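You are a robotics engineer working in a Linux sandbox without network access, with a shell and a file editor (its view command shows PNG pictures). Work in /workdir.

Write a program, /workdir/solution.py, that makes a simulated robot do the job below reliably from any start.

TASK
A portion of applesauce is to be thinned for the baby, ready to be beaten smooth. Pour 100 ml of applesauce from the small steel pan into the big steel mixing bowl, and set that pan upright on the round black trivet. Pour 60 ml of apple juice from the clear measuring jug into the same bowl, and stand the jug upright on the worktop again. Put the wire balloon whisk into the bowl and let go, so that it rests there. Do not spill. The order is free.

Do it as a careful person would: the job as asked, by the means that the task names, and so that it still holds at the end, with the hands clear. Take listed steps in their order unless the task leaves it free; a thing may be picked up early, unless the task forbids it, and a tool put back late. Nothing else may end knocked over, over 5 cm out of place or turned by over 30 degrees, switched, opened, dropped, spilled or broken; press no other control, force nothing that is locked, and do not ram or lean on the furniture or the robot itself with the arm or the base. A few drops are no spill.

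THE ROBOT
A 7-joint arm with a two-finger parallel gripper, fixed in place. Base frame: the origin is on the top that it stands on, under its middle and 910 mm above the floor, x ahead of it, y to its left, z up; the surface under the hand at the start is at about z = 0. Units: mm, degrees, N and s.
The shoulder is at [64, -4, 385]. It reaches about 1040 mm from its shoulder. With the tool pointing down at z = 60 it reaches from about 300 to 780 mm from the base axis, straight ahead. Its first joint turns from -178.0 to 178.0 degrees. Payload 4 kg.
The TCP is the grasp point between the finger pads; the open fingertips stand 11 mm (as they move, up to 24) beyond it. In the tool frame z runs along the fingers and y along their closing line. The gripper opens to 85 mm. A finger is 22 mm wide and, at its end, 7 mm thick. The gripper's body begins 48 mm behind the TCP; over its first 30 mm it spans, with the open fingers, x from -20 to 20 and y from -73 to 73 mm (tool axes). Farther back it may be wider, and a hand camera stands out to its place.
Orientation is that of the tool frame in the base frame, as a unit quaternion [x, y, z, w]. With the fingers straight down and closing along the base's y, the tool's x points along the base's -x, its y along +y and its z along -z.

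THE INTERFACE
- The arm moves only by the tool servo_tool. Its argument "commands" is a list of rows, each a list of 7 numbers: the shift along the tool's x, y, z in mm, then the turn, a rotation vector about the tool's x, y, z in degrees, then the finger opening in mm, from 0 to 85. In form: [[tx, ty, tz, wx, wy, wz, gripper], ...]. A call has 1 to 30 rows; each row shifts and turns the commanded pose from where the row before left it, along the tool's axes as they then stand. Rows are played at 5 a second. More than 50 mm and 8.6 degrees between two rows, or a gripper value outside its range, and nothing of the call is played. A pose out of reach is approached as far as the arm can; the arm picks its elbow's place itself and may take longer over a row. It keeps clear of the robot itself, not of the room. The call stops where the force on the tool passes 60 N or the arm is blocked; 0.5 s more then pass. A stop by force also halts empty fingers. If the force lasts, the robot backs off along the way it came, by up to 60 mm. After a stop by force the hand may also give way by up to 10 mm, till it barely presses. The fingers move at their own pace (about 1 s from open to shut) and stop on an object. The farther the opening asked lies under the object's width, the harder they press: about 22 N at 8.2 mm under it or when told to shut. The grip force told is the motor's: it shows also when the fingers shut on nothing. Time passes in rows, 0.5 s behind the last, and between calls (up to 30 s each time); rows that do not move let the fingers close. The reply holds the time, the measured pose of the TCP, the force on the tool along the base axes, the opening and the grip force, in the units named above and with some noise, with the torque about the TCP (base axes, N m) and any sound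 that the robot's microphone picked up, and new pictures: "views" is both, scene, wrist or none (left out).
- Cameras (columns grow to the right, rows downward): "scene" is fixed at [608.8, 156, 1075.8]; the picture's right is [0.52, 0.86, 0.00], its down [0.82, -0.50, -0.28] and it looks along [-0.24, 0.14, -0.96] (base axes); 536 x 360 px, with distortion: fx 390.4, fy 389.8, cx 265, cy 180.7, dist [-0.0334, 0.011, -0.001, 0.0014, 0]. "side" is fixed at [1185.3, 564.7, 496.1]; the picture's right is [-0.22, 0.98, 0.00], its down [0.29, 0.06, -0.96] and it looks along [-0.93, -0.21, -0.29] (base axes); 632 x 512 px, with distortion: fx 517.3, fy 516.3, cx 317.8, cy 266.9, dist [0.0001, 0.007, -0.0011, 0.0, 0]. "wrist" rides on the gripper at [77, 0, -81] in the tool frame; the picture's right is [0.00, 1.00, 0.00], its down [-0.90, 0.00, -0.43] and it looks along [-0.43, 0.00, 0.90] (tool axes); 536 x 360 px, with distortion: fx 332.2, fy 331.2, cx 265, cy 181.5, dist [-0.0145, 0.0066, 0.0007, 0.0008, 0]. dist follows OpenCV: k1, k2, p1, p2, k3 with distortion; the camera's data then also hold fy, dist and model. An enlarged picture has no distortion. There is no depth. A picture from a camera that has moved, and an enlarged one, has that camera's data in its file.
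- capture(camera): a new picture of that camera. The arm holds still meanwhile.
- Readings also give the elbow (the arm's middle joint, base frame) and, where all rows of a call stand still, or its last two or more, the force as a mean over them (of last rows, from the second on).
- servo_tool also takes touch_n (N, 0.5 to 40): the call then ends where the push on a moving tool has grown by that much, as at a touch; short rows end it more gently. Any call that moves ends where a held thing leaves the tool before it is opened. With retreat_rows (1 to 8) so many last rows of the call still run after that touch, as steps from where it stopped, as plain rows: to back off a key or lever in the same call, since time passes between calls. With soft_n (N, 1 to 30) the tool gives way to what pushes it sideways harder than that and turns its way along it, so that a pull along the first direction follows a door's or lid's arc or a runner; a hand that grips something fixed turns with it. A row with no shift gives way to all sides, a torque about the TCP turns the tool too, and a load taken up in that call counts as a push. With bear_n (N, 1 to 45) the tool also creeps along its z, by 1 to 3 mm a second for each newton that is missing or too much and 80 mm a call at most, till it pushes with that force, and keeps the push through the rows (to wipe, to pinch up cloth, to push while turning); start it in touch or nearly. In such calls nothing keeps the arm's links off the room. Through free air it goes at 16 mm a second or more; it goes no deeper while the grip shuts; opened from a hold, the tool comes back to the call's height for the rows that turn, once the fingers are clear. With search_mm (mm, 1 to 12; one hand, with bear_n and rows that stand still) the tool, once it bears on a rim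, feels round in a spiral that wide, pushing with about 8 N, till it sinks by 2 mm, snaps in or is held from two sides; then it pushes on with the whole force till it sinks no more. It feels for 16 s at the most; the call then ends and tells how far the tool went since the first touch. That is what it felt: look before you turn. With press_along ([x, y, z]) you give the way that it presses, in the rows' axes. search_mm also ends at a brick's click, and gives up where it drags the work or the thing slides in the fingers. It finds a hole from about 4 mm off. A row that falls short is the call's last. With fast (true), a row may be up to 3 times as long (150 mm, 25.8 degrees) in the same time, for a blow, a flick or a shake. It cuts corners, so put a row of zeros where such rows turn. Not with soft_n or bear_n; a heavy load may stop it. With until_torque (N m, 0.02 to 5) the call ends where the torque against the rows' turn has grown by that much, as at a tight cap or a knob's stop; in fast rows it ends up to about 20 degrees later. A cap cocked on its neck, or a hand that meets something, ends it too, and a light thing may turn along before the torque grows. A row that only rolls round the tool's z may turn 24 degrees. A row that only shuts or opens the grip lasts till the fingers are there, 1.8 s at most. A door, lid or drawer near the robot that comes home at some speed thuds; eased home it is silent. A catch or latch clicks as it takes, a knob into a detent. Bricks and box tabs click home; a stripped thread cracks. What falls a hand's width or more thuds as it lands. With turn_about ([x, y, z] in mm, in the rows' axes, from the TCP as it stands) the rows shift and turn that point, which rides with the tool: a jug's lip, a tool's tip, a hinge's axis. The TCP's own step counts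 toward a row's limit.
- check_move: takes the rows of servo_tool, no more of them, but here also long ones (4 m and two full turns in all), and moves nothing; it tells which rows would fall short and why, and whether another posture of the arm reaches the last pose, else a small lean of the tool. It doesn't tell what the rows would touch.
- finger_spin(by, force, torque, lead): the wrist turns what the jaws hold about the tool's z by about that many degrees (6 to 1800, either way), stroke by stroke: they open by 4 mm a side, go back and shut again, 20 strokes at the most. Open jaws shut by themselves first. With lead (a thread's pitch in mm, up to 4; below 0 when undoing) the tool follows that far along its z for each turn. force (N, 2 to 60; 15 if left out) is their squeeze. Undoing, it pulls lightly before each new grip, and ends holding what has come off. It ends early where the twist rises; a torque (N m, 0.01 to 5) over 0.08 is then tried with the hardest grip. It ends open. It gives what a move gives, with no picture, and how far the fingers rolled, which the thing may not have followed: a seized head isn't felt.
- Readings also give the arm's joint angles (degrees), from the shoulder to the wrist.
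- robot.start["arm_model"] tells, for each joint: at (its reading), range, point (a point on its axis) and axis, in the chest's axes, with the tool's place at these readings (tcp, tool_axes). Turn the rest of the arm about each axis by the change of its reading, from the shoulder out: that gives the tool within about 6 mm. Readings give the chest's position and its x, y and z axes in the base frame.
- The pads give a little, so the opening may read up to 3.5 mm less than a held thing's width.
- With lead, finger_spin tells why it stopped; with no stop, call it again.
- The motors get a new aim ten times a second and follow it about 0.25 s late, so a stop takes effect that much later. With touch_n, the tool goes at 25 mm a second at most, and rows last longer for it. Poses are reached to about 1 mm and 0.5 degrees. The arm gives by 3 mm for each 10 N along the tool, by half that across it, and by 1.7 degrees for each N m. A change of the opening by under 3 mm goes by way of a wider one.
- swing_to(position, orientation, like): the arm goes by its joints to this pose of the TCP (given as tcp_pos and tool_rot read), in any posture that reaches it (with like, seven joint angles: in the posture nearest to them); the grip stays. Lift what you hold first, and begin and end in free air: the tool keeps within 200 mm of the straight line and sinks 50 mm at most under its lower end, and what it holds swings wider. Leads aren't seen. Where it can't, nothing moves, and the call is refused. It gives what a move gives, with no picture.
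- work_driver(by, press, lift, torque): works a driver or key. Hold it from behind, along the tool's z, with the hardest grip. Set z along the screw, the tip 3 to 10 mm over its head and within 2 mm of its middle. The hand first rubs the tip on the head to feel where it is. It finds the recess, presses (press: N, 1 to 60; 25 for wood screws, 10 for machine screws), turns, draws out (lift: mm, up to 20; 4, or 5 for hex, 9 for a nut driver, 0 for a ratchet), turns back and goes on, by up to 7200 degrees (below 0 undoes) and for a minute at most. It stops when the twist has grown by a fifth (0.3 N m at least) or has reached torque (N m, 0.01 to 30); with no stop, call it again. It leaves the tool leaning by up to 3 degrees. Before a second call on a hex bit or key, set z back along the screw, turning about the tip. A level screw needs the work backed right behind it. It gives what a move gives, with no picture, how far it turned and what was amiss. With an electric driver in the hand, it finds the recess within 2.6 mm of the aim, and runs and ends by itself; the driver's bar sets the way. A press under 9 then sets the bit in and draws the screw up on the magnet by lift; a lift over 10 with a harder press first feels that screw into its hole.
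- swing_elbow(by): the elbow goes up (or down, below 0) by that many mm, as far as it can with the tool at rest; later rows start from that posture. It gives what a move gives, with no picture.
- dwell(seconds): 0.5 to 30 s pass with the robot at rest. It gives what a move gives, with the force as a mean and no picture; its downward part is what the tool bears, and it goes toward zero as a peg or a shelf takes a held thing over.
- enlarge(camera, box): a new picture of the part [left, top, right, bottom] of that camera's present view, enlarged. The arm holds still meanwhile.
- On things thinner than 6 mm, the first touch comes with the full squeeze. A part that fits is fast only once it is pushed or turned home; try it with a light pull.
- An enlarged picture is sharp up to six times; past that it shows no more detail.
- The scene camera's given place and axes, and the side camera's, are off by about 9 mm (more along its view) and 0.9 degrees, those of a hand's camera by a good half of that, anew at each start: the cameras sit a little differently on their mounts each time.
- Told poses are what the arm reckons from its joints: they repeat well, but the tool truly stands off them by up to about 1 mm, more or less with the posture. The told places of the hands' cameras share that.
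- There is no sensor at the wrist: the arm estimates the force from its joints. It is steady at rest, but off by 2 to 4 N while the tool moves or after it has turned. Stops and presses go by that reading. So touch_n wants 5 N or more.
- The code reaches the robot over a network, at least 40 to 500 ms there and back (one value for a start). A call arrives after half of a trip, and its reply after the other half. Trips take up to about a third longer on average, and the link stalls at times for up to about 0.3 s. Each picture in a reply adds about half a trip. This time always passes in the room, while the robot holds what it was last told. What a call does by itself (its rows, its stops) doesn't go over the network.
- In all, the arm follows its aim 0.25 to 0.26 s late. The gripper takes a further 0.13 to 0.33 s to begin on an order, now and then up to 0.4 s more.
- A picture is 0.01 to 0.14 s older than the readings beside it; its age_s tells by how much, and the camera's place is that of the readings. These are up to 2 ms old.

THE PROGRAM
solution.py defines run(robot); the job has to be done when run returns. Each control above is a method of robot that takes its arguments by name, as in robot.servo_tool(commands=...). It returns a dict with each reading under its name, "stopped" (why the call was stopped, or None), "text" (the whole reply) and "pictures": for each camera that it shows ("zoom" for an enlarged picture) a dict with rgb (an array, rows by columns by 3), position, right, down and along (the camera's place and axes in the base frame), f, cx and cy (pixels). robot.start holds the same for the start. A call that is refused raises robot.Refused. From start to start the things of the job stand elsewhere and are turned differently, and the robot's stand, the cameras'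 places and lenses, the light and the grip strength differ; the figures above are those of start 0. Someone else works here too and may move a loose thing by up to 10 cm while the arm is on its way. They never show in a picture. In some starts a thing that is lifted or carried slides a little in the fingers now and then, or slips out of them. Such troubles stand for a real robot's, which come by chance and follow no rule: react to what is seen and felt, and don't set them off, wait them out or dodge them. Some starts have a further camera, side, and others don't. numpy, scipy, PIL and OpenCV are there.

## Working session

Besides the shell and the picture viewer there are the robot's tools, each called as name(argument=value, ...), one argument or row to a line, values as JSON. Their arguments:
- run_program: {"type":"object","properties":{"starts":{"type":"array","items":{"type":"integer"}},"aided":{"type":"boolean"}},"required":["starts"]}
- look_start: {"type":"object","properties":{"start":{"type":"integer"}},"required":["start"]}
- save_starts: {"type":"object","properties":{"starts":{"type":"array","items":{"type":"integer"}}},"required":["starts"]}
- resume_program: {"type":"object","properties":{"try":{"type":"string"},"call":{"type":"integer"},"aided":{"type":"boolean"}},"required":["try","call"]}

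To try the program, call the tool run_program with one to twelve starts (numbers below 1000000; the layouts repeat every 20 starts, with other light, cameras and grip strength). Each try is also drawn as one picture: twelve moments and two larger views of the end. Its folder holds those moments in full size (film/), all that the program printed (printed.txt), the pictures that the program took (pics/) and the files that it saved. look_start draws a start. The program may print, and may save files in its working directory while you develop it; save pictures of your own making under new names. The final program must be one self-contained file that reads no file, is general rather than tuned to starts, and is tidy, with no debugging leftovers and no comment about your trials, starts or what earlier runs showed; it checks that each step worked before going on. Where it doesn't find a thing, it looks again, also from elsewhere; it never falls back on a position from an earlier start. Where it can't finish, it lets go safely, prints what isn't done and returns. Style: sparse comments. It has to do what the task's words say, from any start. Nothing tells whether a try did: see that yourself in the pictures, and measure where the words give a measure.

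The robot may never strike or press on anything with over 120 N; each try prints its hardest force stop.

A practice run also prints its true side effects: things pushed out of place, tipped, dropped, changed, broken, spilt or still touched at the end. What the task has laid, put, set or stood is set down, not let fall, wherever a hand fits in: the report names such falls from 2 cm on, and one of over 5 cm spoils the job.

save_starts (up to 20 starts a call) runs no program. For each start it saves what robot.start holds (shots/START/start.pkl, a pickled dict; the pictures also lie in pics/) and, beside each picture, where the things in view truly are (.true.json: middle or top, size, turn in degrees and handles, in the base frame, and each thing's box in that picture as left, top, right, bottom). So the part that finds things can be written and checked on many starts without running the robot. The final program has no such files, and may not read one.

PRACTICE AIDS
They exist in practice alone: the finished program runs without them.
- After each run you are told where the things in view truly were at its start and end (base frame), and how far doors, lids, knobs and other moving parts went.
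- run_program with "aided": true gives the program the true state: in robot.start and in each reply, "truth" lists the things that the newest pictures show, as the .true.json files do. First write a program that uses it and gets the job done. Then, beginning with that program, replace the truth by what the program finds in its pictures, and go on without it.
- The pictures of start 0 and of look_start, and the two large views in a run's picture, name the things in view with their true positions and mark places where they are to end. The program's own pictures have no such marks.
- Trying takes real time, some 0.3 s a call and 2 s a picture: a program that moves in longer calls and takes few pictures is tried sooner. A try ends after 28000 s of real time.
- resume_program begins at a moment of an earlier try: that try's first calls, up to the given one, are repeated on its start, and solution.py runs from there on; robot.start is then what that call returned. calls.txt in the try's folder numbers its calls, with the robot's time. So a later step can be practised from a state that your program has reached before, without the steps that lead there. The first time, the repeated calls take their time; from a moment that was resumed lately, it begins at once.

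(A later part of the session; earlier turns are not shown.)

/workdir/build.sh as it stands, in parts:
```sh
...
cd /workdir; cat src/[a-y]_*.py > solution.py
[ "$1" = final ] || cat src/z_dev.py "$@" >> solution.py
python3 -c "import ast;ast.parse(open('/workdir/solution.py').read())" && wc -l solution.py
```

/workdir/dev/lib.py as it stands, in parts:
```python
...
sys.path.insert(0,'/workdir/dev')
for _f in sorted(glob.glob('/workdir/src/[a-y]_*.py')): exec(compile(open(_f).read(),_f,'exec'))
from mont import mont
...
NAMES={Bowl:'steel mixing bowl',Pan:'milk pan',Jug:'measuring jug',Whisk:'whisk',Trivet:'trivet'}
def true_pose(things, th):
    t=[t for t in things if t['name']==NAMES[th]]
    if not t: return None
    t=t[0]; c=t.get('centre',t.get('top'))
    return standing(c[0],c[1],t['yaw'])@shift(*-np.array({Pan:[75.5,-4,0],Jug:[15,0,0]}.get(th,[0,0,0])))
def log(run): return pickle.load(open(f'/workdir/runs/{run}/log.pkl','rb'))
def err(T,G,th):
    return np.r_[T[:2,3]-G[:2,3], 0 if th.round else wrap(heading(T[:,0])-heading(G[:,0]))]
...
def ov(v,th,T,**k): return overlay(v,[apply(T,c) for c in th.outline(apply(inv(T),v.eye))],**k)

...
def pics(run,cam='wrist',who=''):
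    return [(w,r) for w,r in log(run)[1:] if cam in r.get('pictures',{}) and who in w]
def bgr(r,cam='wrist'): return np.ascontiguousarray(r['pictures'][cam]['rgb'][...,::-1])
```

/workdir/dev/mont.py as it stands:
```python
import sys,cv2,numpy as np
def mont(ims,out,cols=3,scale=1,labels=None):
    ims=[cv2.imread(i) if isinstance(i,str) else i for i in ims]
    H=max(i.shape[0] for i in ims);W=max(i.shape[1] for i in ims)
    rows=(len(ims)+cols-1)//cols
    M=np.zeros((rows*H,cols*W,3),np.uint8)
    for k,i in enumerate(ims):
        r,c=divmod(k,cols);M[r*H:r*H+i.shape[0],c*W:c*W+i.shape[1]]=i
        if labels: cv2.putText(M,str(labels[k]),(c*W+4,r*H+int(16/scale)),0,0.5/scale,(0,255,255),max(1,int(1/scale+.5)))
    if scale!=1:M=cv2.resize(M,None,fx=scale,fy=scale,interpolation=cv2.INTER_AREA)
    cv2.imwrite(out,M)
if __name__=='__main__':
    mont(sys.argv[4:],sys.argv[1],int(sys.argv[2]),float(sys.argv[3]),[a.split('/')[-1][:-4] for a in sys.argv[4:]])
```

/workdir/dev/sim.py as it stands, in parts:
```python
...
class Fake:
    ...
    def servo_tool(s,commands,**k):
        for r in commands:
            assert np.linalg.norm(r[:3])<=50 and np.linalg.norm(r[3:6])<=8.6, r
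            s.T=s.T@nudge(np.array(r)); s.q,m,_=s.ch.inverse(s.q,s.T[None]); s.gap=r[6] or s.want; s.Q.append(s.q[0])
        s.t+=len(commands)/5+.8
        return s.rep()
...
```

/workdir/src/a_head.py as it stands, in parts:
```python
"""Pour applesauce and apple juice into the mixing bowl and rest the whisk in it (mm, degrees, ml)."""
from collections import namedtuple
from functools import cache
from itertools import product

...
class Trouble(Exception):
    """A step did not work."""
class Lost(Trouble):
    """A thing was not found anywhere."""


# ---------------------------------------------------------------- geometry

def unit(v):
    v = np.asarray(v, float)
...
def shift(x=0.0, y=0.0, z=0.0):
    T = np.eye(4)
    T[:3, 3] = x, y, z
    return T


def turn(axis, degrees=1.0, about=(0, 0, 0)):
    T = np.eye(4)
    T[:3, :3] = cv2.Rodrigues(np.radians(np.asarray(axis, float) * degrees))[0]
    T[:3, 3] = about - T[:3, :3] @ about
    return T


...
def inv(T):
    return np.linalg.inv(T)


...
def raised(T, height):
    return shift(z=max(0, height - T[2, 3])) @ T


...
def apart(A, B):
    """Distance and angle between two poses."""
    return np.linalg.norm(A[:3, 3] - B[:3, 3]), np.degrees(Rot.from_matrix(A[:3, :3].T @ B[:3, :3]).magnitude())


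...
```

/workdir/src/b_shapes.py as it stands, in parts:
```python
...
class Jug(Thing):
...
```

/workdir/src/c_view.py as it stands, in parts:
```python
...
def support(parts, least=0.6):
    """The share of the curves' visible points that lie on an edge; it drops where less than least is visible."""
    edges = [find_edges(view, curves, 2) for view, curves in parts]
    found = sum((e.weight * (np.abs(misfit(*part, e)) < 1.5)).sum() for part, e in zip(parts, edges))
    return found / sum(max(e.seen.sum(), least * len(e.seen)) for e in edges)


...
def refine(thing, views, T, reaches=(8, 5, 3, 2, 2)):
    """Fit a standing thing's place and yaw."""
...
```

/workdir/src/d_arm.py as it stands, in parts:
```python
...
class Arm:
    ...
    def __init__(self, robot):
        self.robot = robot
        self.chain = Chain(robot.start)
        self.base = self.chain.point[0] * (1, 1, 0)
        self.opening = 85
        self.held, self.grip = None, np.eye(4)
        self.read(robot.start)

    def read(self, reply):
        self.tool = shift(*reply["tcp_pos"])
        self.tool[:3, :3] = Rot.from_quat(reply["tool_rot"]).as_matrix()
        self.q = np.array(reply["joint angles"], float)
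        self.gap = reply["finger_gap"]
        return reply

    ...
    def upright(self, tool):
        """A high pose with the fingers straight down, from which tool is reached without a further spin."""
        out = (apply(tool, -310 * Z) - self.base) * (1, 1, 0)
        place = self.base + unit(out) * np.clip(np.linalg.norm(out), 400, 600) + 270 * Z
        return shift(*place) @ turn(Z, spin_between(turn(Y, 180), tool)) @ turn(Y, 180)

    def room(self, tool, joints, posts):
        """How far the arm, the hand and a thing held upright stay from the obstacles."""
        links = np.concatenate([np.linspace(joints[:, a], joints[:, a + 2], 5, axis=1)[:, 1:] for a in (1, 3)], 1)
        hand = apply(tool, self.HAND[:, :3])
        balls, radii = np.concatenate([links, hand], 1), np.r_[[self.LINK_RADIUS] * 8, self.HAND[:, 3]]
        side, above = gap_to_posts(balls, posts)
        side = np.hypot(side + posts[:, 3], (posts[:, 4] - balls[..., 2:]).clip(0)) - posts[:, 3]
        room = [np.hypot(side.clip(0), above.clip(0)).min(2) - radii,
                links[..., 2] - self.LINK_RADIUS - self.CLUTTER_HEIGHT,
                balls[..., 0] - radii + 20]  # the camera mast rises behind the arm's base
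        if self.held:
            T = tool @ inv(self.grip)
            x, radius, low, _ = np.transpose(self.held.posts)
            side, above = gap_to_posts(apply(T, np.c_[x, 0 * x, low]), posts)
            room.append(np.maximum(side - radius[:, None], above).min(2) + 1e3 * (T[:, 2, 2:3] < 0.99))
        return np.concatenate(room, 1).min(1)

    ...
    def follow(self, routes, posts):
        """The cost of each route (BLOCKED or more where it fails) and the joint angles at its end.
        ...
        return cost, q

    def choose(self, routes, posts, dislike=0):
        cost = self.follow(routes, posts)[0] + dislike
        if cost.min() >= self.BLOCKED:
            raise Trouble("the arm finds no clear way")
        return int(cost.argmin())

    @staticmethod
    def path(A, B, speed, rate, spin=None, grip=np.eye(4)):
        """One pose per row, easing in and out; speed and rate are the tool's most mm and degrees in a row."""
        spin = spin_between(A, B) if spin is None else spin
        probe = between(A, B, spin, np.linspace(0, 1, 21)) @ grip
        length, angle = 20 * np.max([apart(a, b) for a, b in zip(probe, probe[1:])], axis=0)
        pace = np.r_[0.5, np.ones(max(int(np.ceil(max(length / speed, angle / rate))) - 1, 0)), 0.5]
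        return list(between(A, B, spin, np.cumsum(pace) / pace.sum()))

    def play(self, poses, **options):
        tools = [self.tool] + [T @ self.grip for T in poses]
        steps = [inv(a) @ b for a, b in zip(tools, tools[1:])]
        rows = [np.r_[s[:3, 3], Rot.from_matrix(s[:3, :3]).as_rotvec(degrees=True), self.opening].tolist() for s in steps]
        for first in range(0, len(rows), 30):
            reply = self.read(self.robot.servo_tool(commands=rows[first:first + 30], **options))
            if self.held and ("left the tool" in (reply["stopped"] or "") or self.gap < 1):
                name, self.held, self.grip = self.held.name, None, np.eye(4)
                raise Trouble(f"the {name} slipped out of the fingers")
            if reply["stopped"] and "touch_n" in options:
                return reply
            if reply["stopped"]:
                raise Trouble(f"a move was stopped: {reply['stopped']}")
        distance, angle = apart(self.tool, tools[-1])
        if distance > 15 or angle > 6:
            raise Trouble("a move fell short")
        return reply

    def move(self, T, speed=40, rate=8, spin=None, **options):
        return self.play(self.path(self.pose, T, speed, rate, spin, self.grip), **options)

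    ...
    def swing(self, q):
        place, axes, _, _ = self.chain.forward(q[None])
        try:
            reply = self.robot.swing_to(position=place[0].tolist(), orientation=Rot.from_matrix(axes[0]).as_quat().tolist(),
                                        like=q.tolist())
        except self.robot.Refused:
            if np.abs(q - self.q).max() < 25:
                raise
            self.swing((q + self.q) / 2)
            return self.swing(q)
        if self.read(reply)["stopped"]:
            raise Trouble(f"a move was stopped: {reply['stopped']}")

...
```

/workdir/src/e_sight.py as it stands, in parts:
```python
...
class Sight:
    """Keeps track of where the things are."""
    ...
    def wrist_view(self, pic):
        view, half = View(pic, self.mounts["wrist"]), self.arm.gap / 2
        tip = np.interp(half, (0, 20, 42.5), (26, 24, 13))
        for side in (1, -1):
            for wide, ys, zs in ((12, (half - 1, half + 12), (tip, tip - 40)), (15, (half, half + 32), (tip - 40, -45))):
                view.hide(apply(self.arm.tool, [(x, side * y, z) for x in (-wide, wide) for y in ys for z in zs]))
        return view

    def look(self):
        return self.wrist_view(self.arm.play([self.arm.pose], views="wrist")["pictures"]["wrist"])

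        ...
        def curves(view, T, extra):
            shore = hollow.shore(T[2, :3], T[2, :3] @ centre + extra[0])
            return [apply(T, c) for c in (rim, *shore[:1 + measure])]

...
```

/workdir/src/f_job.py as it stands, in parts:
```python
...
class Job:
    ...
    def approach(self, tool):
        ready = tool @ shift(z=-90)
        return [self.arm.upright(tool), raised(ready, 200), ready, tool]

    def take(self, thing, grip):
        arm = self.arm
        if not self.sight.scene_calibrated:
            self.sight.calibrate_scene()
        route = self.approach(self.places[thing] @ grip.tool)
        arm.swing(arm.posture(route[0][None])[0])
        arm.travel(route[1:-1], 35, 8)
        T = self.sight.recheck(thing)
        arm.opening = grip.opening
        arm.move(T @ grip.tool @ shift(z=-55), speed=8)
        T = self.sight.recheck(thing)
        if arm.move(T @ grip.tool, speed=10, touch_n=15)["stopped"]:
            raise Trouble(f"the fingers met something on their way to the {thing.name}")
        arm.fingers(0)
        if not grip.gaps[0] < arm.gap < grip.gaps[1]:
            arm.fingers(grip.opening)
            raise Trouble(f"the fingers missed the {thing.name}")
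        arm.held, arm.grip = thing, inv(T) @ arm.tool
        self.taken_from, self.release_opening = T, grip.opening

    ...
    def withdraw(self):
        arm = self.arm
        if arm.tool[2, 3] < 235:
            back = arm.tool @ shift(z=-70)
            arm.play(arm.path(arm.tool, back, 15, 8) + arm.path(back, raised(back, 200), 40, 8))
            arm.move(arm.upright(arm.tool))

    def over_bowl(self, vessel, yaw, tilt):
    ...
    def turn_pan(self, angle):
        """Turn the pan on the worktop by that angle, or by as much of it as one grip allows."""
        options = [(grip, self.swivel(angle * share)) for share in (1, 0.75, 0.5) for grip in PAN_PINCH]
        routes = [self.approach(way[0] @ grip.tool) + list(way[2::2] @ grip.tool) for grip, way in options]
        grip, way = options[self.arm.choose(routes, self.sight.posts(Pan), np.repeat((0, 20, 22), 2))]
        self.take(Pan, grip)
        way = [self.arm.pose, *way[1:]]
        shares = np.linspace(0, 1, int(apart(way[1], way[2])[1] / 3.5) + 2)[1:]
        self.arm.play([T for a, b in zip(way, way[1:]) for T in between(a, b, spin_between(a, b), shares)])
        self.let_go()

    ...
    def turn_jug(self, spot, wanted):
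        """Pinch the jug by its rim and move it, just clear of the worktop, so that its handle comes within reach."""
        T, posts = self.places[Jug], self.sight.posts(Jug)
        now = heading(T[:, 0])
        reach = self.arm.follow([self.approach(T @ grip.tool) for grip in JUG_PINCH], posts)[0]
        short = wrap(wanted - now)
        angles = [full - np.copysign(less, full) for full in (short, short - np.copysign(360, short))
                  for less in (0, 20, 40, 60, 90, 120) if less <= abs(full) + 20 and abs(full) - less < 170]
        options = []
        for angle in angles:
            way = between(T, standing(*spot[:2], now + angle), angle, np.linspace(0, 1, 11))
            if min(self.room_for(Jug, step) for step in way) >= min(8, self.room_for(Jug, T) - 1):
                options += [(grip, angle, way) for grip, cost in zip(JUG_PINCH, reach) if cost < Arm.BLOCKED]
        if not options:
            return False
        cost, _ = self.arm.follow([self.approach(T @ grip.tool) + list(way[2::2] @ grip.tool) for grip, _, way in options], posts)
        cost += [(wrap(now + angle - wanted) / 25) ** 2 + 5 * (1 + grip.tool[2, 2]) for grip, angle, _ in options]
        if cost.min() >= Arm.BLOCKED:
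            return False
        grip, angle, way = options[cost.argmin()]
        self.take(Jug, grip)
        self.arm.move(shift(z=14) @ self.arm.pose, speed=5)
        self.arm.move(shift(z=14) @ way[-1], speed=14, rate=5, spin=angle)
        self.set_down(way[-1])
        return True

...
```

resume_program(
  try="011_start7",
  call=99,
  aided=true,
)

```text
start 7: the program ran to its end; ended at 308 s after 12 calls; force stops 0; side effects: spilled 15 ml or g; something was spilt; picture: runs/012_start7/film.png
truly, at the start (base frame, mm): milk pan middle [416.0, 40.0, 49.0], turned 172.0 degrees; steel mixing bowl middle [310.0, 390.0, 63.0], turned -90.0 degrees; trivet top [130.0, 610.0, 18.0], turned -90.0 degrees; measuring jug middle [355.0, 733.0, 73.0], turned 3.0 degrees; whisk middle [510.0, 420.0, 27.0], turned -90.0 degrees
truly, at the end (base frame, mm): milk pan middle [114.0, 540.0, 67.0], turned -100.0 degrees; steel mixing bowl middle [309.0, 388.0, 63.0], turned -88.0 degrees; trivet top [129.0, 611.0, 18.0], turned -90.0 degrees; measuring jug middle [321.0, 607.0, 73.0], turned -91.0 degrees; whisk middle [510.0, 420.0, 27.0], turned -90.0 degrees; trivet middle [129.0, 611.0, 9.0], turned -90.0 degrees; front right burner knob middle [234.0, 815.0, 16.0], turned to 230.0 degrees (shut 0.0, open 245.0); potato masher middle [-76.0, 500.0, 29.0], turned -90.0 degrees
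truly, parts that move: front right burner knob turns from 0 (shut) to 245 (open) degrees: 230 at the start, 230 to 230 on the way, 230 at the end; blender button slides from 0 (shut) to 3 (open) mm: -0 at the start, -0 to -0 on the way, -0 at the end; dial turns from 0 (shut) to 355 (open) degrees: 0 at the start, 0 to 0 on the way, 0 at the end; back right burner knob turns from 0 (shut) to 245 (open) degrees: 0 at the start, 0 to 0 on the way, 0 at the end
293.7 [291.5, 563.6, 154.9] [1.9, 0.5, -5.7] 21.8 35.4 None [([315.0, 617.0, 103.0], -114.0, 0)]
295.0 [291.5, 563.7, 175.1] [2.4, -0.2, -4.2] 21.8 35.8 None [([315.0, 617.0, 123.0], -114.0, 0)]
296.1 [291.9, 563.9, 194.7] [2.8, 0.6, -4.2] 21.8 35.9 None [([316.0, 618.0, 143.0], -114.0, 0)]
297.4 [292.2, 564.4, 215.4] [2.7, 0.1, -3.6] 21.1 35.6 None [([315.0, 616.0, 158.0], -114.0, 4)]
298.8 [292.4, 564.9, 236.5] [1.0, 1.0, -0.2] 0.0 5.8 None [([262.0, 579.0, 87.0], -145.0, 28)]
299.9 [292.5, 565.2, 237.5] [1.2, -0.8, 0.0] 0.0 29.3 stopped in row 1: the held thing left the tool; the commanded pose is now the measured one [([321.0, 607.0, 73.0], -91.0, 0)]
301.0 [292.4, 564.6, 257.2] [1.8, -1.0, -0.7] 0.0 29.2 None [([321.0, 607.0, 73.0], -91.0, 0)]
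302.1 [292.4, 565.1, 276.6] [1.9, -0.4, -0.5] 0.0 28.8 None [([321.0, 607.0, 73.0], -91.0, 0)]
303.3 [292.8, 565.7, 297.4] [1.5, -1.4, -2.1] 0.0 29.1 None [([321.0, 607.0, 73.0], -91.0, 0)]
304.4 [292.9, 565.8, 297.5] [1.6, -1.6, -2.1] 0.0 29.0 None [([321.0, 607.0, 73.0], -91.0, 0)]
305.5 [292.9, 565.8, 297.5] [1.6, -1.4, -1.8] 0.0 28.9 None [([321.0, 607.0, 73.0], -91.0, 0)]
306.6 [292.9, 565.8, 297.5] [1.5, -1.5, -1.9] 0.0 29.4 None [([321.0, 607.0, 73.0], -91.0, 0)]
307.7 [292.9, 565.8, 297.5] [1.5, -1.4, -1.6] 0.0 28.5 None [([321.0, 607.0, 73.0], -91.0, 0)]
```

```bash
cd /workdir; ls runs/012_start7/pics | head; python3 dev/mont.py tmp/a.png 3 0.8 $(ls runs/012_start7/pics/*wrist.png | tail -12 | head -6); cat > solution.py <<'E'
import numpy as np
def show(r):
    t=[t for t in r.get('truth',[]) if 'jug' in t['name']]
    print(r.get('time'),r.get('tcp_pos'),r.get('ft_force'),r.get('finger_gap'),r.get('grip_force'),r['stopped'],[(x['centre'],x['yaw'],x.get('tilt')) for x in t])
def run(robot):
    show(robot.start)
    for k in range(3):
        show(robot.dwell(seconds=3))
    for k in range(14):
        show(robot.servo_tool(commands=[[3.35,0,-9.6,0,0,0,0]]))
        show(robot.dwell(seconds=0.5))
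E
```

```text
128_wrist.json
128_wrist.png
129_wrist.json
129_wrist.png
131_wrist.json
131_wrist.png
132_wrist.json
132_wrist.png
133_wrist.json
133_wrist.png
```

View /workdir/tmp/a.png

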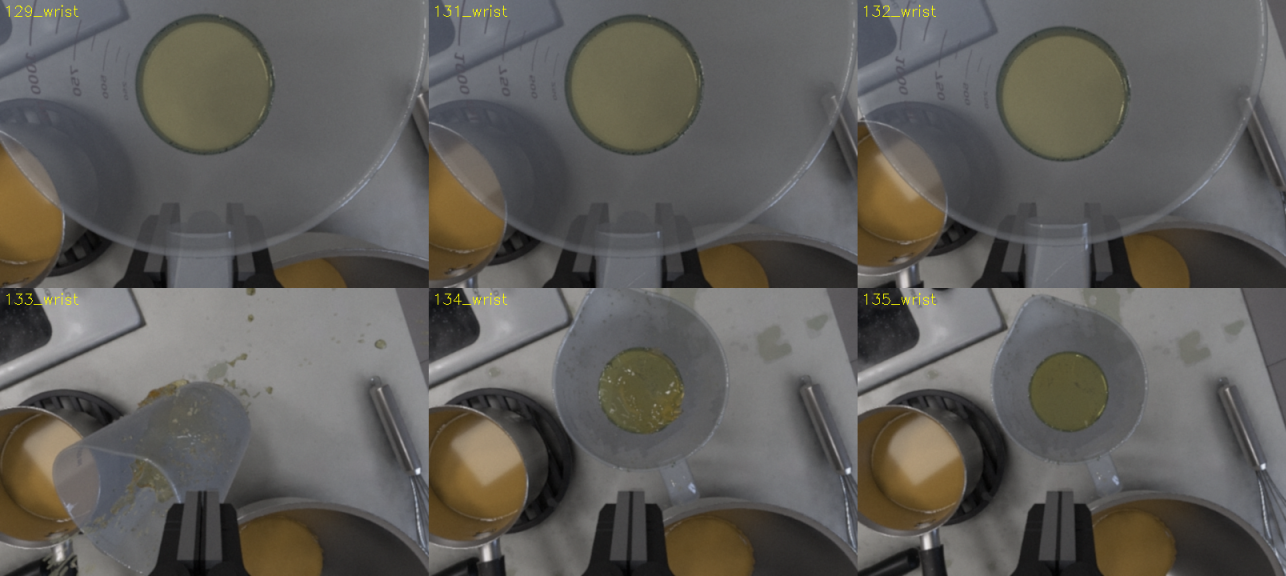

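resume_program(
  try="011_start7",
  call=99,
  aided=true,
)

```text
start 7: the program ran to its end; ended at 337 s after 31 calls; force stops 0; side effects: none; picture: runs/013_start7/film.png
truly, at the start (base frame, mm): milk pan middle [416.0, 40.0, 49.0], turned 172.0 degrees; steel mixing bowl middle [310.0, 390.0, 63.0], turned -90.0 degrees; trivet top [130.0, 610.0, 18.0], turned -90.0 degrees; measuring jug middle [355.0, 733.0, 73.0], turned 3.0 degrees; whisk middle [510.0, 420.0, 27.0], turned -90.0 degrees
truly, at the end (base frame, mm): milk pan middle [114.0, 540.0, 67.0], turned -100.0 degrees; steel mixing bowl middle [307.0, 387.0, 63.0], turned -83.0 degrees; trivet top [130.0, 610.0, 18.0], turned -90.0 degrees; measuring jug middle [295.0, 593.0, 73.0], turned -171.0 degrees; whisk middle [510.0, 420.0, 27.0], turned -90.0 degrees; trivet middle [130.0, 610.0, 9.0], turned -90.0 degrees; front right burner knob middle [234.0, 815.0, 16.0], turned to 230.0 degrees (shut 0.0, open 245.0); potato masher middle [-76.0, 500.0, 29.0], turned -90.0 degrees; back right burner knob middle [234.0, 915.0, 16.0], turned to 0.0 degrees (shut 0.0, open 245.0)
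truly, parts that move: front right burner knob turns from 0 (shut) to 245 (open) degrees: 230 at the start, 230 to 230 on the way, 230 at the end; back right burner knob turns from 0 (shut) to 245 (open) degrees: 0 at the start, 0 to 0 on the way, 0 at the end
4.0, 0)]
309.7 [291.6, 563.3, 174.7] [1.9, -0.1, -4.7] 21.8 35.3 None [([315.0, 617.0, 123.0], -114.0, 0)]
310.7 [291.8, 564.0, 184.8] [1.7, -0.6, -4.9] 21.8 35.3 None [([316.0, 618.0, 133.0], -114.0, 0)]
312.1 [291.8, 563.9, 184.6] [1.9, -0.3, -4.4] 21.8 35.1 None [([316.0, 618.0, 133.0], -114.0, 0)]
313.1 [292.4, 564.6, 195.5] [1.2, 0.2, -4.6] 21.8 35.9 None [([316.0, 618.0, 144.0], -114.0, 0)]
314.4 [292.4, 564.4, 195.3] [1.2, 0.1, -4.5] 21.8 35.5 None [([316.0, 618.0, 144.0], -114.0, 0)]
315.3 [292.0, 563.4, 205.7] [1.9, 1.2, -3.9] 21.8 35.7 None [([316.0, 617.0, 154.0], -114.0, 0)]
316.6 [292.0, 563.4, 205.3] [1.9, 1.0, -3.8] 21.8 35.9 None [([316.0, 617.0, 154.0], -114.0, 0)]
317.6 [292.2, 564.4, 215.8] [2.2, 0.9, -4.3] 21.8 35.8 None [([316.0, 618.0, 164.0], -114.0, 0)]
318.9 [292.3, 564.5, 215.6] [2.1, 1.1, -4.2] 21.8 35.6 None [([316.0, 618.0, 164.0], -114.0, 0)]
320.0 [292.7, 565.4, 228.4] [2.0, 0.8, -0.7] 19.0 1.3 None [([301.0, 579.0, 86.0], -132.0, 2)]
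321.3 [292.5, 565.1, 225.5] [1.0, 0.6, -1.5] 0.0 29.1 None [([295.0, 593.0, 73.0], -171.0, 0)]
322.2 [292.5, 565.1, 225.7] [0.4, -0.4, -0.4] 0.0 28.7 stopped in row 1: the held thing left the tool; the commanded pose is now the measured one [([295.0, 593.0, 73.0], -171.0, 0)]
323.5 [292.4, 564.8, 225.6] [0.3, -0.5, -0.5] 0.0 28.7 None [([295.0, 593.0, 73.0], -171.0, 0)]
324.5 [292.4, 565.7, 235.6] [1.3, -1.1, -1.3] 0.0 28.4 None [([295.0, 593.0, 73.0], -171.0, 0)]
325.7 [292.5, 565.8, 235.6] [1.3, -1.3, -1.1] 0.0 28.7 None [([295.0, 593.0, 73.0], -171.0, 0)]
326.7 [292.2, 565.1, 246.2] [1.7, -0.6, -1.6] 0.0 29.5 None [([295.0, 593.0, 73.0], -171.0, 0)]
328.0 [292.2, 565.1, 245.8] [1.6, -0.6, -1.4] 0.0 28.7 None [([295.0, 593.0, 73.0], -171.0, 0)]
328.9 [292.6, 565.9, 256.0] [1.2, -1.1, -1.4] 0.0 29.0 None [([295.0, 593.0, 73.0], -171.0, 0)]
330.2 [292.6, 565.8, 256.0] [1.4, -1.0, -1.1] 0.0 28.9 None [([295.0, 593.0, 73.0], -171.0, 0)]
331.2 [292.7, 565.9, 266.4] [1.3, 0.3, -1.1] 0.0 29.0 None [([295.0, 593.0, 73.0], -171.0, 0)]
332.4 [292.7, 565.9, 266.2] [1.2, 0.2, -1.1] 0.0 29.0 None [([295.0, 593.0, 73.0], -171.0, 0)]
333.4 [292.6, 566.5, 276.7] [1.5, -0.1, -1.4] 0.0 29.2 None [([295.0, 593.0, 73.0], -171.0, 0)]
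334.7 [292.8, 566.5, 276.4] [1.4, 0.0, -0.9] 0.0 28.8 None [([295.0, 593.0, 73.0], -171.0, 0)]
335.6 [292.5, 566.0, 287.0] [2.7, 0.3, -0.7] 0.0 28.8 None [([295.0, 593.0, 73.0], -171.0, 0)]
336.9 [292.5, 566.0, 286.7] [2.5, 0.2, -0.1] 0.0 28.8 None [([295.0, 593.0, 73.0], -171.0, 0)]
```

```bash
cd /workdir; cat > solution.py <<'E'
import numpy as np
from scipy.spatial.transform import Rotation as Rot
def show(r):
    t=[t for t in r.get('truth',[]) if 'jug' in t['name']]
    print(r.get('time'),r.get('tcp_pos'),r.get('ft_force'),r.get('finger_gap'),r.get('grip_force'),(r['stopped'] or '')[:20],[(x['centre'],x['yaw'],x.get('tilt')) for x in t],[l for l in r['text'].split('\n') if 'heard' in l])
    return r
def run(robot):
    R=Rot.from_quat(robot.start['tool_rot']).as_matrix()
    show(robot.servo_tool(commands=[list(R.T@[12,10,0])+[0,0,0,0]]*5))
    for k in range(8):
        if show(robot.servo_tool(commands=[list(R.T@[0,0,18])+[0,0,0,0]]))['finger_gap']<5: break
E
```

```text
(no output)
```

resume_program(
  try="011_start7",
  call=99,
  aided=true,
)

```text
start 7: the program ran to its end; ended at 299 s after 4 calls; force stops 0; side effects: none; picture: runs/014_start7/film.png
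truly, at the start (base frame, mm): milk pan middle [416.0, 40.0, 49.0], turned 172.0 degrees; steel mixing bowl middle [310.0, 390.0, 63.0], turned -90.0 degrees; trivet top [130.0, 610.0, 18.0], turned -90.0 degrees; measuring jug middle [355.0, 733.0, 73.0], turned 3.0 degrees; whisk middle [510.0, 420.0, 27.0], turned -90.0 degrees
truly, at the end (base frame, mm): milk pan middle [114.0, 540.0, 67.0], turned -100.0 degrees; steel mixing bowl middle [310.0, 390.0, 63.0], turned -90.0 degrees; trivet top [130.0, 610.0, 18.0], turned -90.0 degrees; measuring jug middle [349.0, 622.0, 73.0], turned -108.0 degrees; whisk middle [510.0, 420.0, 27.0], turned -90.0 degrees; trivet middle [130.0, 610.0, 9.0], turned -90.0 degrees; front right burner knob middle [234.0, 815.0, 16.0], turned to 230.0 degrees (shut 0.0, open 245.0); back right burner knob middle [234.0, 915.0, 16.0], turned to 0.0 degrees (shut 0.0, open 245.0); potato masher middle [-76.0, 500.0, 29.0], turned -90.0 degrees
truly, parts that move: front right burner knob turns from 0 (shut) to 245 (open) degrees: 230 at the start, 230 to 230 on the way, 230 at the end; back right burner knob turns from 0 (shut) to 245 (open) degrees: 0 at the start, 0 to 0 on the way, 0 at the end
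295.7 [351.7, 613.8, 154.4] [2.4, -0.3, -3.0] 21.8 35.4  [([375.0, 668.0, 103.0], -114.0, 0)] []
296.7 [351.0, 613.1, 170.8] [1.8, 0.4, -3.4] 21.8 35.8  [([375.0, 667.0, 119.0], -114.0, 0)] []
297.6 [351.5, 613.8, 191.3] [2.3, 0.2, -3.1] 23.1 0.1  [([365.0, 645.0, 90.0], -113.0, 20)] []
298.8 [352.0, 614.2, 201.7] [0.6, 0.4, -0.4] 0.0 29.2 stopped in row 1: th [([349.0, 622.0, 73.0], -108.0, 0)] []
```

```bash
cd /workdir; cp -r src tmp/src_011; python3 - <<'E'
import re
def sub(path, old, new, n=1):
    s=open(path).read(); assert s.count(old)==n,(path,old,s.count(old)); open(path,'w').write(s.replace(old,new))
A,B,C,D,E_,F=['src/'+x for x in ('a_head.py','b_shapes.py','c_view.py','d_arm.py','e_sight.py','f_job.py')]
sub(A,'from collections import namedtuple\n','from collections import namedtuple\nfrom contextlib import suppress\n')
sub(A,'''    """A thing was not found anywhere."""
''','''    """A thing was not found anywhere."""


class Short(Trouble):
    """A move ended short of its goal."""
''')
sub(D,'''        self.held, self.grip = None, np.eye(4)
        self.read(robot.start)''','''        self.held, self.grip, self.least_gap = None, np.eye(4), 0
        self.read(robot.start)''')
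sub(D,'''            if self.held and ("left the tool" in (reply["stopped"] or "") or self.gap < 1):
                name, self.held, self.grip = self.held.name, None, np.eye(4)
                raise Trouble(f"the {name} slipped out of the fingers")
''','''            if self.held:
                self.feel_hold(reply)
''')
sub(D,'''            raise Trouble("a move fell short")
        return reply
''','''            raise Short("a move fell short")
        return reply

    def feel_hold(self, reply):
        if reply["grip_force"] < 5:
            self.read(self.robot.dwell(seconds=1.5))
        if self.gap < self.least_gap:
            name, self.held, self.grip, self.opening = self.held.name, None, np.eye(4), 30
            self.read(self.robot.servo_tool(commands=[[0, 0, -1, 0, 0, 0, self.opening]] * 3))
            raise Trouble(f"the {name} slipped out of the fingers")
''')
sub(D,'''        except self.robot.Refused:
            if np.abs(q - self.q).max() < 25:
                raise
''','''        except self.robot.Refused as refusal:
            if np.abs(q - self.q).max() < 25:
                raise Trouble(f"a swing was refused: {refusal}") from refusal
''')
sub(F,'''        arm.held, arm.grip = thing, inv(T) @ arm.tool
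''','''        arm.held, arm.grip, arm.least_gap = thing, inv(T) @ arm.tool, grip.gaps[0]
''')
sub(F,'''            back = arm.tool @ shift(z=-70)
            arm.play(arm.path(arm.tool, back, 15, 8) + arm.path(back, raised(back, 200), 40, 8))
            arm.move(arm.upright(arm.tool))
''','''            back, above = self.retreat(arm.tool)
            with suppress(Short):
                arm.play(arm.path(arm.tool, back, 15, 8) + arm.path(back, above, 40, 8))
            with suppress(Short):
                arm.move(arm.upright(arm.tool))
''')
sub(F,'''    def take(self, thing, grip):''','''    @staticmethod
    def retreat(tool):
        back = tool @ shift(z=-70)
        return [back, raised(back, 200)]

    def take(self, thing, grip):''')
sub(F,'''        cost, _ = self.arm.follow([self.approach(T @ grip.tool) + list(way[2::2] @ grip.tool) for grip, _, way in options], posts)
''','''        cost, _ = self.arm.follow([self.handling(way[::2] @ grip.tool) for grip, _, way in options], posts)
''')
sub(F,'''        routes = [self.approach(way[0] @ grip.tool) + list(way[2::2] @ grip.tool) for grip, way in options]
''','''        routes = [self.handling(way[::2] @ grip.tool) for grip, way in options]
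''')
sub(F,'''    def take(self, thing, grip):''','''    def handling(self, tools):
        return self.approach(tools[0]) + list(tools[1:]) + self.retreat(tools[-1])

    def take(self, thing, grip):''')
E
cat dev/all.sh; sed -n 1,200p dev/sim.py; cat dev/t9.py | head -50
```

```text
export OMP_NUM_THREADS=1 OPENBLAS_NUM_THREADS=1; cd /workdir/dev
(python3 sim.py 0 1 2 3 4 5 6 7 8 9 > /tmp/a.txt & python3 sim.py 10 11 12 13 14 15 16 17 18 19 > /tmp/b.txt; wait); cat /tmp/a.txt /tmp/b.txt | sed 's/  */ /g' | cut -c1-250
# kinematic stand-in for the robot, with perception replaced by the truth
from lib import *
import io,contextlib
class Fake:
    class Refused(Exception): pass
    def __init__(s,st,W):
        s.start=st; s.ch=Chain(st); s.q=np.array(st['joint angles'],float)[None]; p,R,_,_=s.ch.forward(s.q); s.T=shift(*p[0]); s.T[:3,:3]=R[0]; s.t=0; s.gap=85; s.want=21; s.slack=99; s.Q=[]
    def rep(s):
        p,R,_,_=s.ch.forward(s.q)
        return {'tcp_pos':p[0],'tool_rot':Rot.from_matrix(R[0]).as_quat(),'joint angles':s.q[0],'finger_gap':s.gap,'stopped':None}
    def servo_tool(s,commands,**k):
        for r in commands:
            assert np.linalg.norm(r[:3])<=50 and np.linalg.norm(r[3:6])<=8.6, r
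            s.T=s.T@nudge(np.array(r)); s.q,m,_=s.ch.inverse(s.q,s.T[None]); s.gap=r[6] or s.want; s.Q.append(s.q[0])
        s.t+=len(commands)/5+.8
        return s.rep()
    def swing_to(s,position,orientation,like):
        s.q=np.array(like,float)[None]; p,R,_,_=s.ch.forward(s.q); s.T=shift(*p[0]); s.T[:3,:3]=R[0]; s.t+=5
        return s.rep()
def simulate(st,W,verbose=False):
    r=Fake(st,W); j=Job(r); S=j.sight; notes=[]
    S.survey=lambda:S.places.update(W)
    def find(th): S.look_at(th,apply(S.places[th],th.middle),0); S.places[th][2,3]=0
    S.find=find
    def calibrate_wrist():
        find(Trivet); t=W[Trivet][:3,3]; S.aim(t,78,320,0,0); S.aim(t+130*toward(heading(t-j.arm.base)-90),72,520,0,110)
    S.calibrate_wrist=calibrate_wrist
    S.calibrate_scene=S.held_pan=lambda *a:None
    class V: hide=lambda *a:None
    S.look=V
    S.watch=lambda th:0.; S.held_jug=lambda v,measure=False:v; S.heap=lambda:8000
    for th in NAMES: th.recheck=staticmethod(lambda v,T:T)
    import lib; lib.juice_standing=lambda v,T:150
    take=j.take
    def take2(th,g):
        r.want=np.mean(g.gaps); take(th,g); notes.append(f"{th.name[0].upper()}{np.degrees(np.arcsin(-g.tool[2,2])):.0f}@{heading(j.arm.pose[:,0]):.0f}"+(str(j.arm.q.round().astype(int)) if verbose else ''))
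    j.take=take2
    lg=j.let_go
    def lg2(): notes.append(f"put{j.arm.pose[:2,3].round().astype(int) if j.arm.held is Jug else ''}@{heading(j.arm.pose[:,0]):.0f}"+(str(j.arm.q.round().astype(int)) if verbose else '')); lg()
    j.let_go=lg2
    bb=j.bring_to_bowl
    def bb2(v,m): y=bb(v,m); notes.append(f'pour{y}'); return y
    j.bring_to_bowl=bb2
    o=io.StringIO()
    with contextlib.redirect_stdout(o):
        try: j.run()
        except Trouble as e: print('CRASH',e)
    bad=[l for l in o.getvalue().split('\n') if l and 'in the bowl:' not in l and not l.startswith('Done')]
    return f"{r.t:.0f}s J3max{np.abs(r.Q)[100:,2].max():.0f} "+' '.join(notes),bad
def layout(s):
    st=pickle.load(open(f'../shots/{s%20}/start.pkl','rb')); tr=json.load(open(f'../shots/{s%20}/pics/000_scene.true.json'))['things']
    return st,{th:true_pose(tr,th) for th in NAMES}
if __name__=='__main__':
    for s in (map(int,sys.argv[1:]) if sys.argv[1:] else range(20)):
        t=time.time(); print(s,*simulate(*layout(s),len(sys.argv) in (2,3,4)),round(time.time()-t))
from lib import *
def conf(cls,view,T,score):
    T,_=refine(cls,[view],T,(4,3,2)); return T,support([(view,cls.curves(view,T))])
Thing.confirm=classmethod(conf)
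if sys.argv[1]=="scene":
  for s in range(20):
    st=pickle.load(open(f'../shots/{s}/start.pkl','rb')); tr=json.load(open(f'../shots/{s}/pics/000_scene.true.json'))['things']
    v=View(st['pictures']['scene']); o=f'{s} '
    for th in (Pan,Jug):
        t=time.time(); G=true_pose(tr,th); f=locate(th,v,np.array([410,250,0.]),650)
        o+=f"{th.name} {[(err(T,G,th).round().astype(int).tolist(),round(float(s),2)) for T,s in f]} {time.time()-t:.1f}s | "
    print(o)
else:
  for run in sys.argv[1:]:
    for w,r in pics(run,who='find'):
        th=Pan if 'take_pan' in w else Jug if 'take_jug' in w else None
        if th is None: continue
        v=wview(r); G=true_pose(r['truth'],th)
        if G is None: continue
        t=time.time(); f=locate(th,v,G[:3,3],150)
        print(run,r['n'],th.name,[(err(T,G,th).round().astype(int).tolist(),round(float(s),2)) for T,s in f[:2]],'true %.2f'%support([(v,th.curves(v,refine(th,[v],G,(4,3,2))[0]))]),th.looks_right(v,G),'%.1f'%(time.time()-t))
```

```bash
cd /workdir/dev; cat >> lib.py <<'E'
class FakeArm:
    def __init__(s,r):
        s.tool=shift(*r['tcp_pos']); s.tool[:3,:3]=Rot.from_quat(r['tool_rot']).as_matrix(); s.gap=r['finger_gap']; s.grip=r['grip'] if r.get('grip') is not None else np.eye(4); s.base=np.array([64,-4,0.])
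        s.held={t.name:t for t in NAMES}.get(r.get('held'))
    pose=Arm.pose
def sight_at(r):
    S=Sight.__new__(Sight); S.arm=FakeArm(r); S.mounts=dict(r['mounts']); S.places={t:r['places'][t.name] for t in NAMES if t.name in r['places']}
    if 'wrist' in r.get('pictures',{}): S.look=lambda:S.wrist_view(r['pictures']['wrist'])
    return S
E
python3 - <<'E'
from lib import *
import os
for d in sorted(glob.glob('/workdir/runs/01[01]_*')):
    run=os.path.basename(d); o=[]
    for w,r in pics(run,who='recheck'):
        th=Pan if '_pan' in w else Jug if '_jug' in w else None
        if not th: continue
        S=sight_at(r); v=S.look(); T,f=refine(th,[v],S.places[th])
        cs=th.curves(v,T)
        o.append(f"{th.name[0]}{r['n']}:{f:.2f}/{support([(v,cs[:1])],.3):.2f}")
    print(run,*o)
E
```

```text
010_start0
010_start4
010_start5
010_start7
011_start0 p14:0.94/0.88 p16:0.87/0.88 p28:0.82/0.93 p30:0.84/0.91 j68:0.83/0.84 j70:0.70/0.90 j86:0.46/0.80 j88:0.48/0.76 j101:0.60/0.72 j103:0.62/0.81
011_start4 p14:0.86/1.00 p16:0.88/0.94 j54:0.80/0.96 j56:0.78/0.97
011_start5 p14:0.96/0.98 p16:0.91/1.00 j54:0.72/0.76 j56:0.79/0.80
011_start7 p20:0.79/0.84 p22:0.77/0.62 p36:0.88/0.92 p38:0.94/0.94 j76:0.83/0.87 j78:0.84/0.92 j93:0.51/0.73 j95:0.64/0.83
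```

```bash
cd /workdir; cat > dev/ed.py <<'E'
def sub(path, old, new, n=1):
    s=open(path).read(); assert s.count(old)==n,(path,old,s.count(old)); open(path,'w').write(s.replace(old,new))
def between(path, first, last, new):
    """replace from the start of first up to (not including) last"""
    s=open(path).read(); assert s.count(first)==1,(first,s.count(first)); i=s.index(first); j=s.index(last,i+1) if last else len(s)
    open(path,'w').write(s[:i]+new+s[j:])
A,B,C,D,E_,F,DEV=['/workdir/src/'+x for x in ('a_head.py','b_shapes.py','c_view.py','d_arm.py','e_sight.py','f_job.py','z_dev.py')]
E
cd dev; python3 - <<'E'
from ed import *
between(B,'''    @classmethod
    def confirm(cls, view, T, score):
        def fit(T):''','''    @classmethod
    def curves(''','''    @classmethod
    def confirm(cls, view, T, score):
        return settle(cls, [view], T)

    @classmethod
    def recheck(cls, view, T):
        """The pose from a close view that may show only a part of the thing; None if it is not there."""
        fitted, fit = refine(cls, [view], T)
        rival, rival_fit = settle(cls, [view], fitted)
        beaten = rival_fit > fit + 0.03 and max(apart(rival, T)) > 10
        return fitted if fit > 0.8 * cls.sure and max(apart(fitted, T)) < 10 and not beaten else None

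''')
open(C,'a').write('''def settle(thing, views, T):
    """The best pose of any yaw at about the place of T, with its support."""
    def fit(T):
        return support([(view, thing.curves(view, T)) for view in views])

    poses = [refine(thing, views, T, (4, 3, 2))[0]]
    if not thing.round and fit(poses[0]) > 0.5 * thing.sure:
        turned = [poses[0] @ turn(Z, yaw) for yaw in np.arange(0, 360, thing.yaw_step)]
        fits = np.array([fit(T) for T in turned])
        fits *= fits == ndimage.maximum_filter1d(fits, 7, mode="wrap")
        poses += [refine(thing, views, turned[k], (3, 2))[0] for k in np.argsort(-fits)[:3]]
    return max(((T, fit(T)) for T in poses), key=lambda item: item[1])


''')
E
python3 - <<'E'
from lib import *
import os
for d in sorted(glob.glob('/workdir/runs/011_*')):
    run=os.path.basename(d); o=[]
    for w,r in pics(run,who='recheck'):
        th=Pan if '_pan' in w else Jug if '_jug' in w else None
        if not th: continue
        S=sight_at(r); v=S.look(); t=time.time(); T,f=refine(th,[v],S.places[th]); R,g=settle(th,[v],T); G=true_pose(r['truth'],th)
        o.append(f"{th.name[0]}{r['n']}:{f:.2f}/{g:.2f}{err(R,G,th).round().astype(int)} {time.time()-t:.1f}s")
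    print(run,*o)
L=log('011_start0')
vs=[sight_at(L[i][1]).look() for i in (83,86,98)]; T=L[86][1]['places']['jug']; G=true_pose(L[83][1]['truth'],Jug)
for k in ([0],[0,1],[0,2]):
    R,g=settle(Jug,[vs[i] for i in k],T); print(err(R,G,Jug),g, support([(vs[i],Jug.curves(vs[i],T)) for i in k]))
mont([ov(vs[0],Jug,G),bgr(L[86][1]),bgr(L[98][1]),bgr(L[101][1])],'../tmp/a.png',2)
E
```

```text
011_start0 p14:0.94/0.94[-1  1  1] 0.6s p16:0.87/0.78[0 1 1] 0.5s p28:0.82/0.83[0 0 0] 0.5s p30:0.84/0.72[0 0 0] 0.5s j68:0.83/0.84[0 0 1] 0.4s j70:0.70/0.71[0 0 1] 0.4s j86:0.46/0.76[0 0 0] 0.4s j88:0.48/0.62[   1    1 -154] 0.4s j101:0.60/0.62[0 1 0] 0.5s j103:0.62/0.63[0 1 1] 0.4s
011_start4 p14:0.86/0.86[0 1 0] 0.6s p16:0.88/0.81[0 1 0] 0.6s j54:0.80/0.81[-1  1  0] 0.5s j56:0.78/0.79[-1  1  0] 0.8s
011_start5 p14:0.96/0.98[-2  0  0] 1.0s p16:0.91/0.85[-2  0  0] 0.8s j54:0.72/0.73[0 0 0] 0.5s j56:0.79/0.78[ 0 -1  1] 0.4s
011_start7 p20:0.79/0.79[-1  2  0] 0.6s p22:0.77/0.60[-2  0 -1] 0.6s p36:0.88/0.88[-2  0  1] 0.5s p38:0.94/0.83[-2  0  0] 0.5s j76:0.83/0.84[-1  0  0] 0.4s j78:0.84/0.84[-1  0  0] 0.4s j93:0.51/0.53[0 2 0] 0.4s j95:0.64/0.62[0 3 0] 0.5s
[-1.19 -1.08  0.45] 0.6455402226411096 0.6423068379246911
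[-0.72 -0.89  0.29] 0.6524920107713387 0.5302563621884301
[ -0.17   1.48 -90.91] 0.5999867047450339 0.5012442418771197
```

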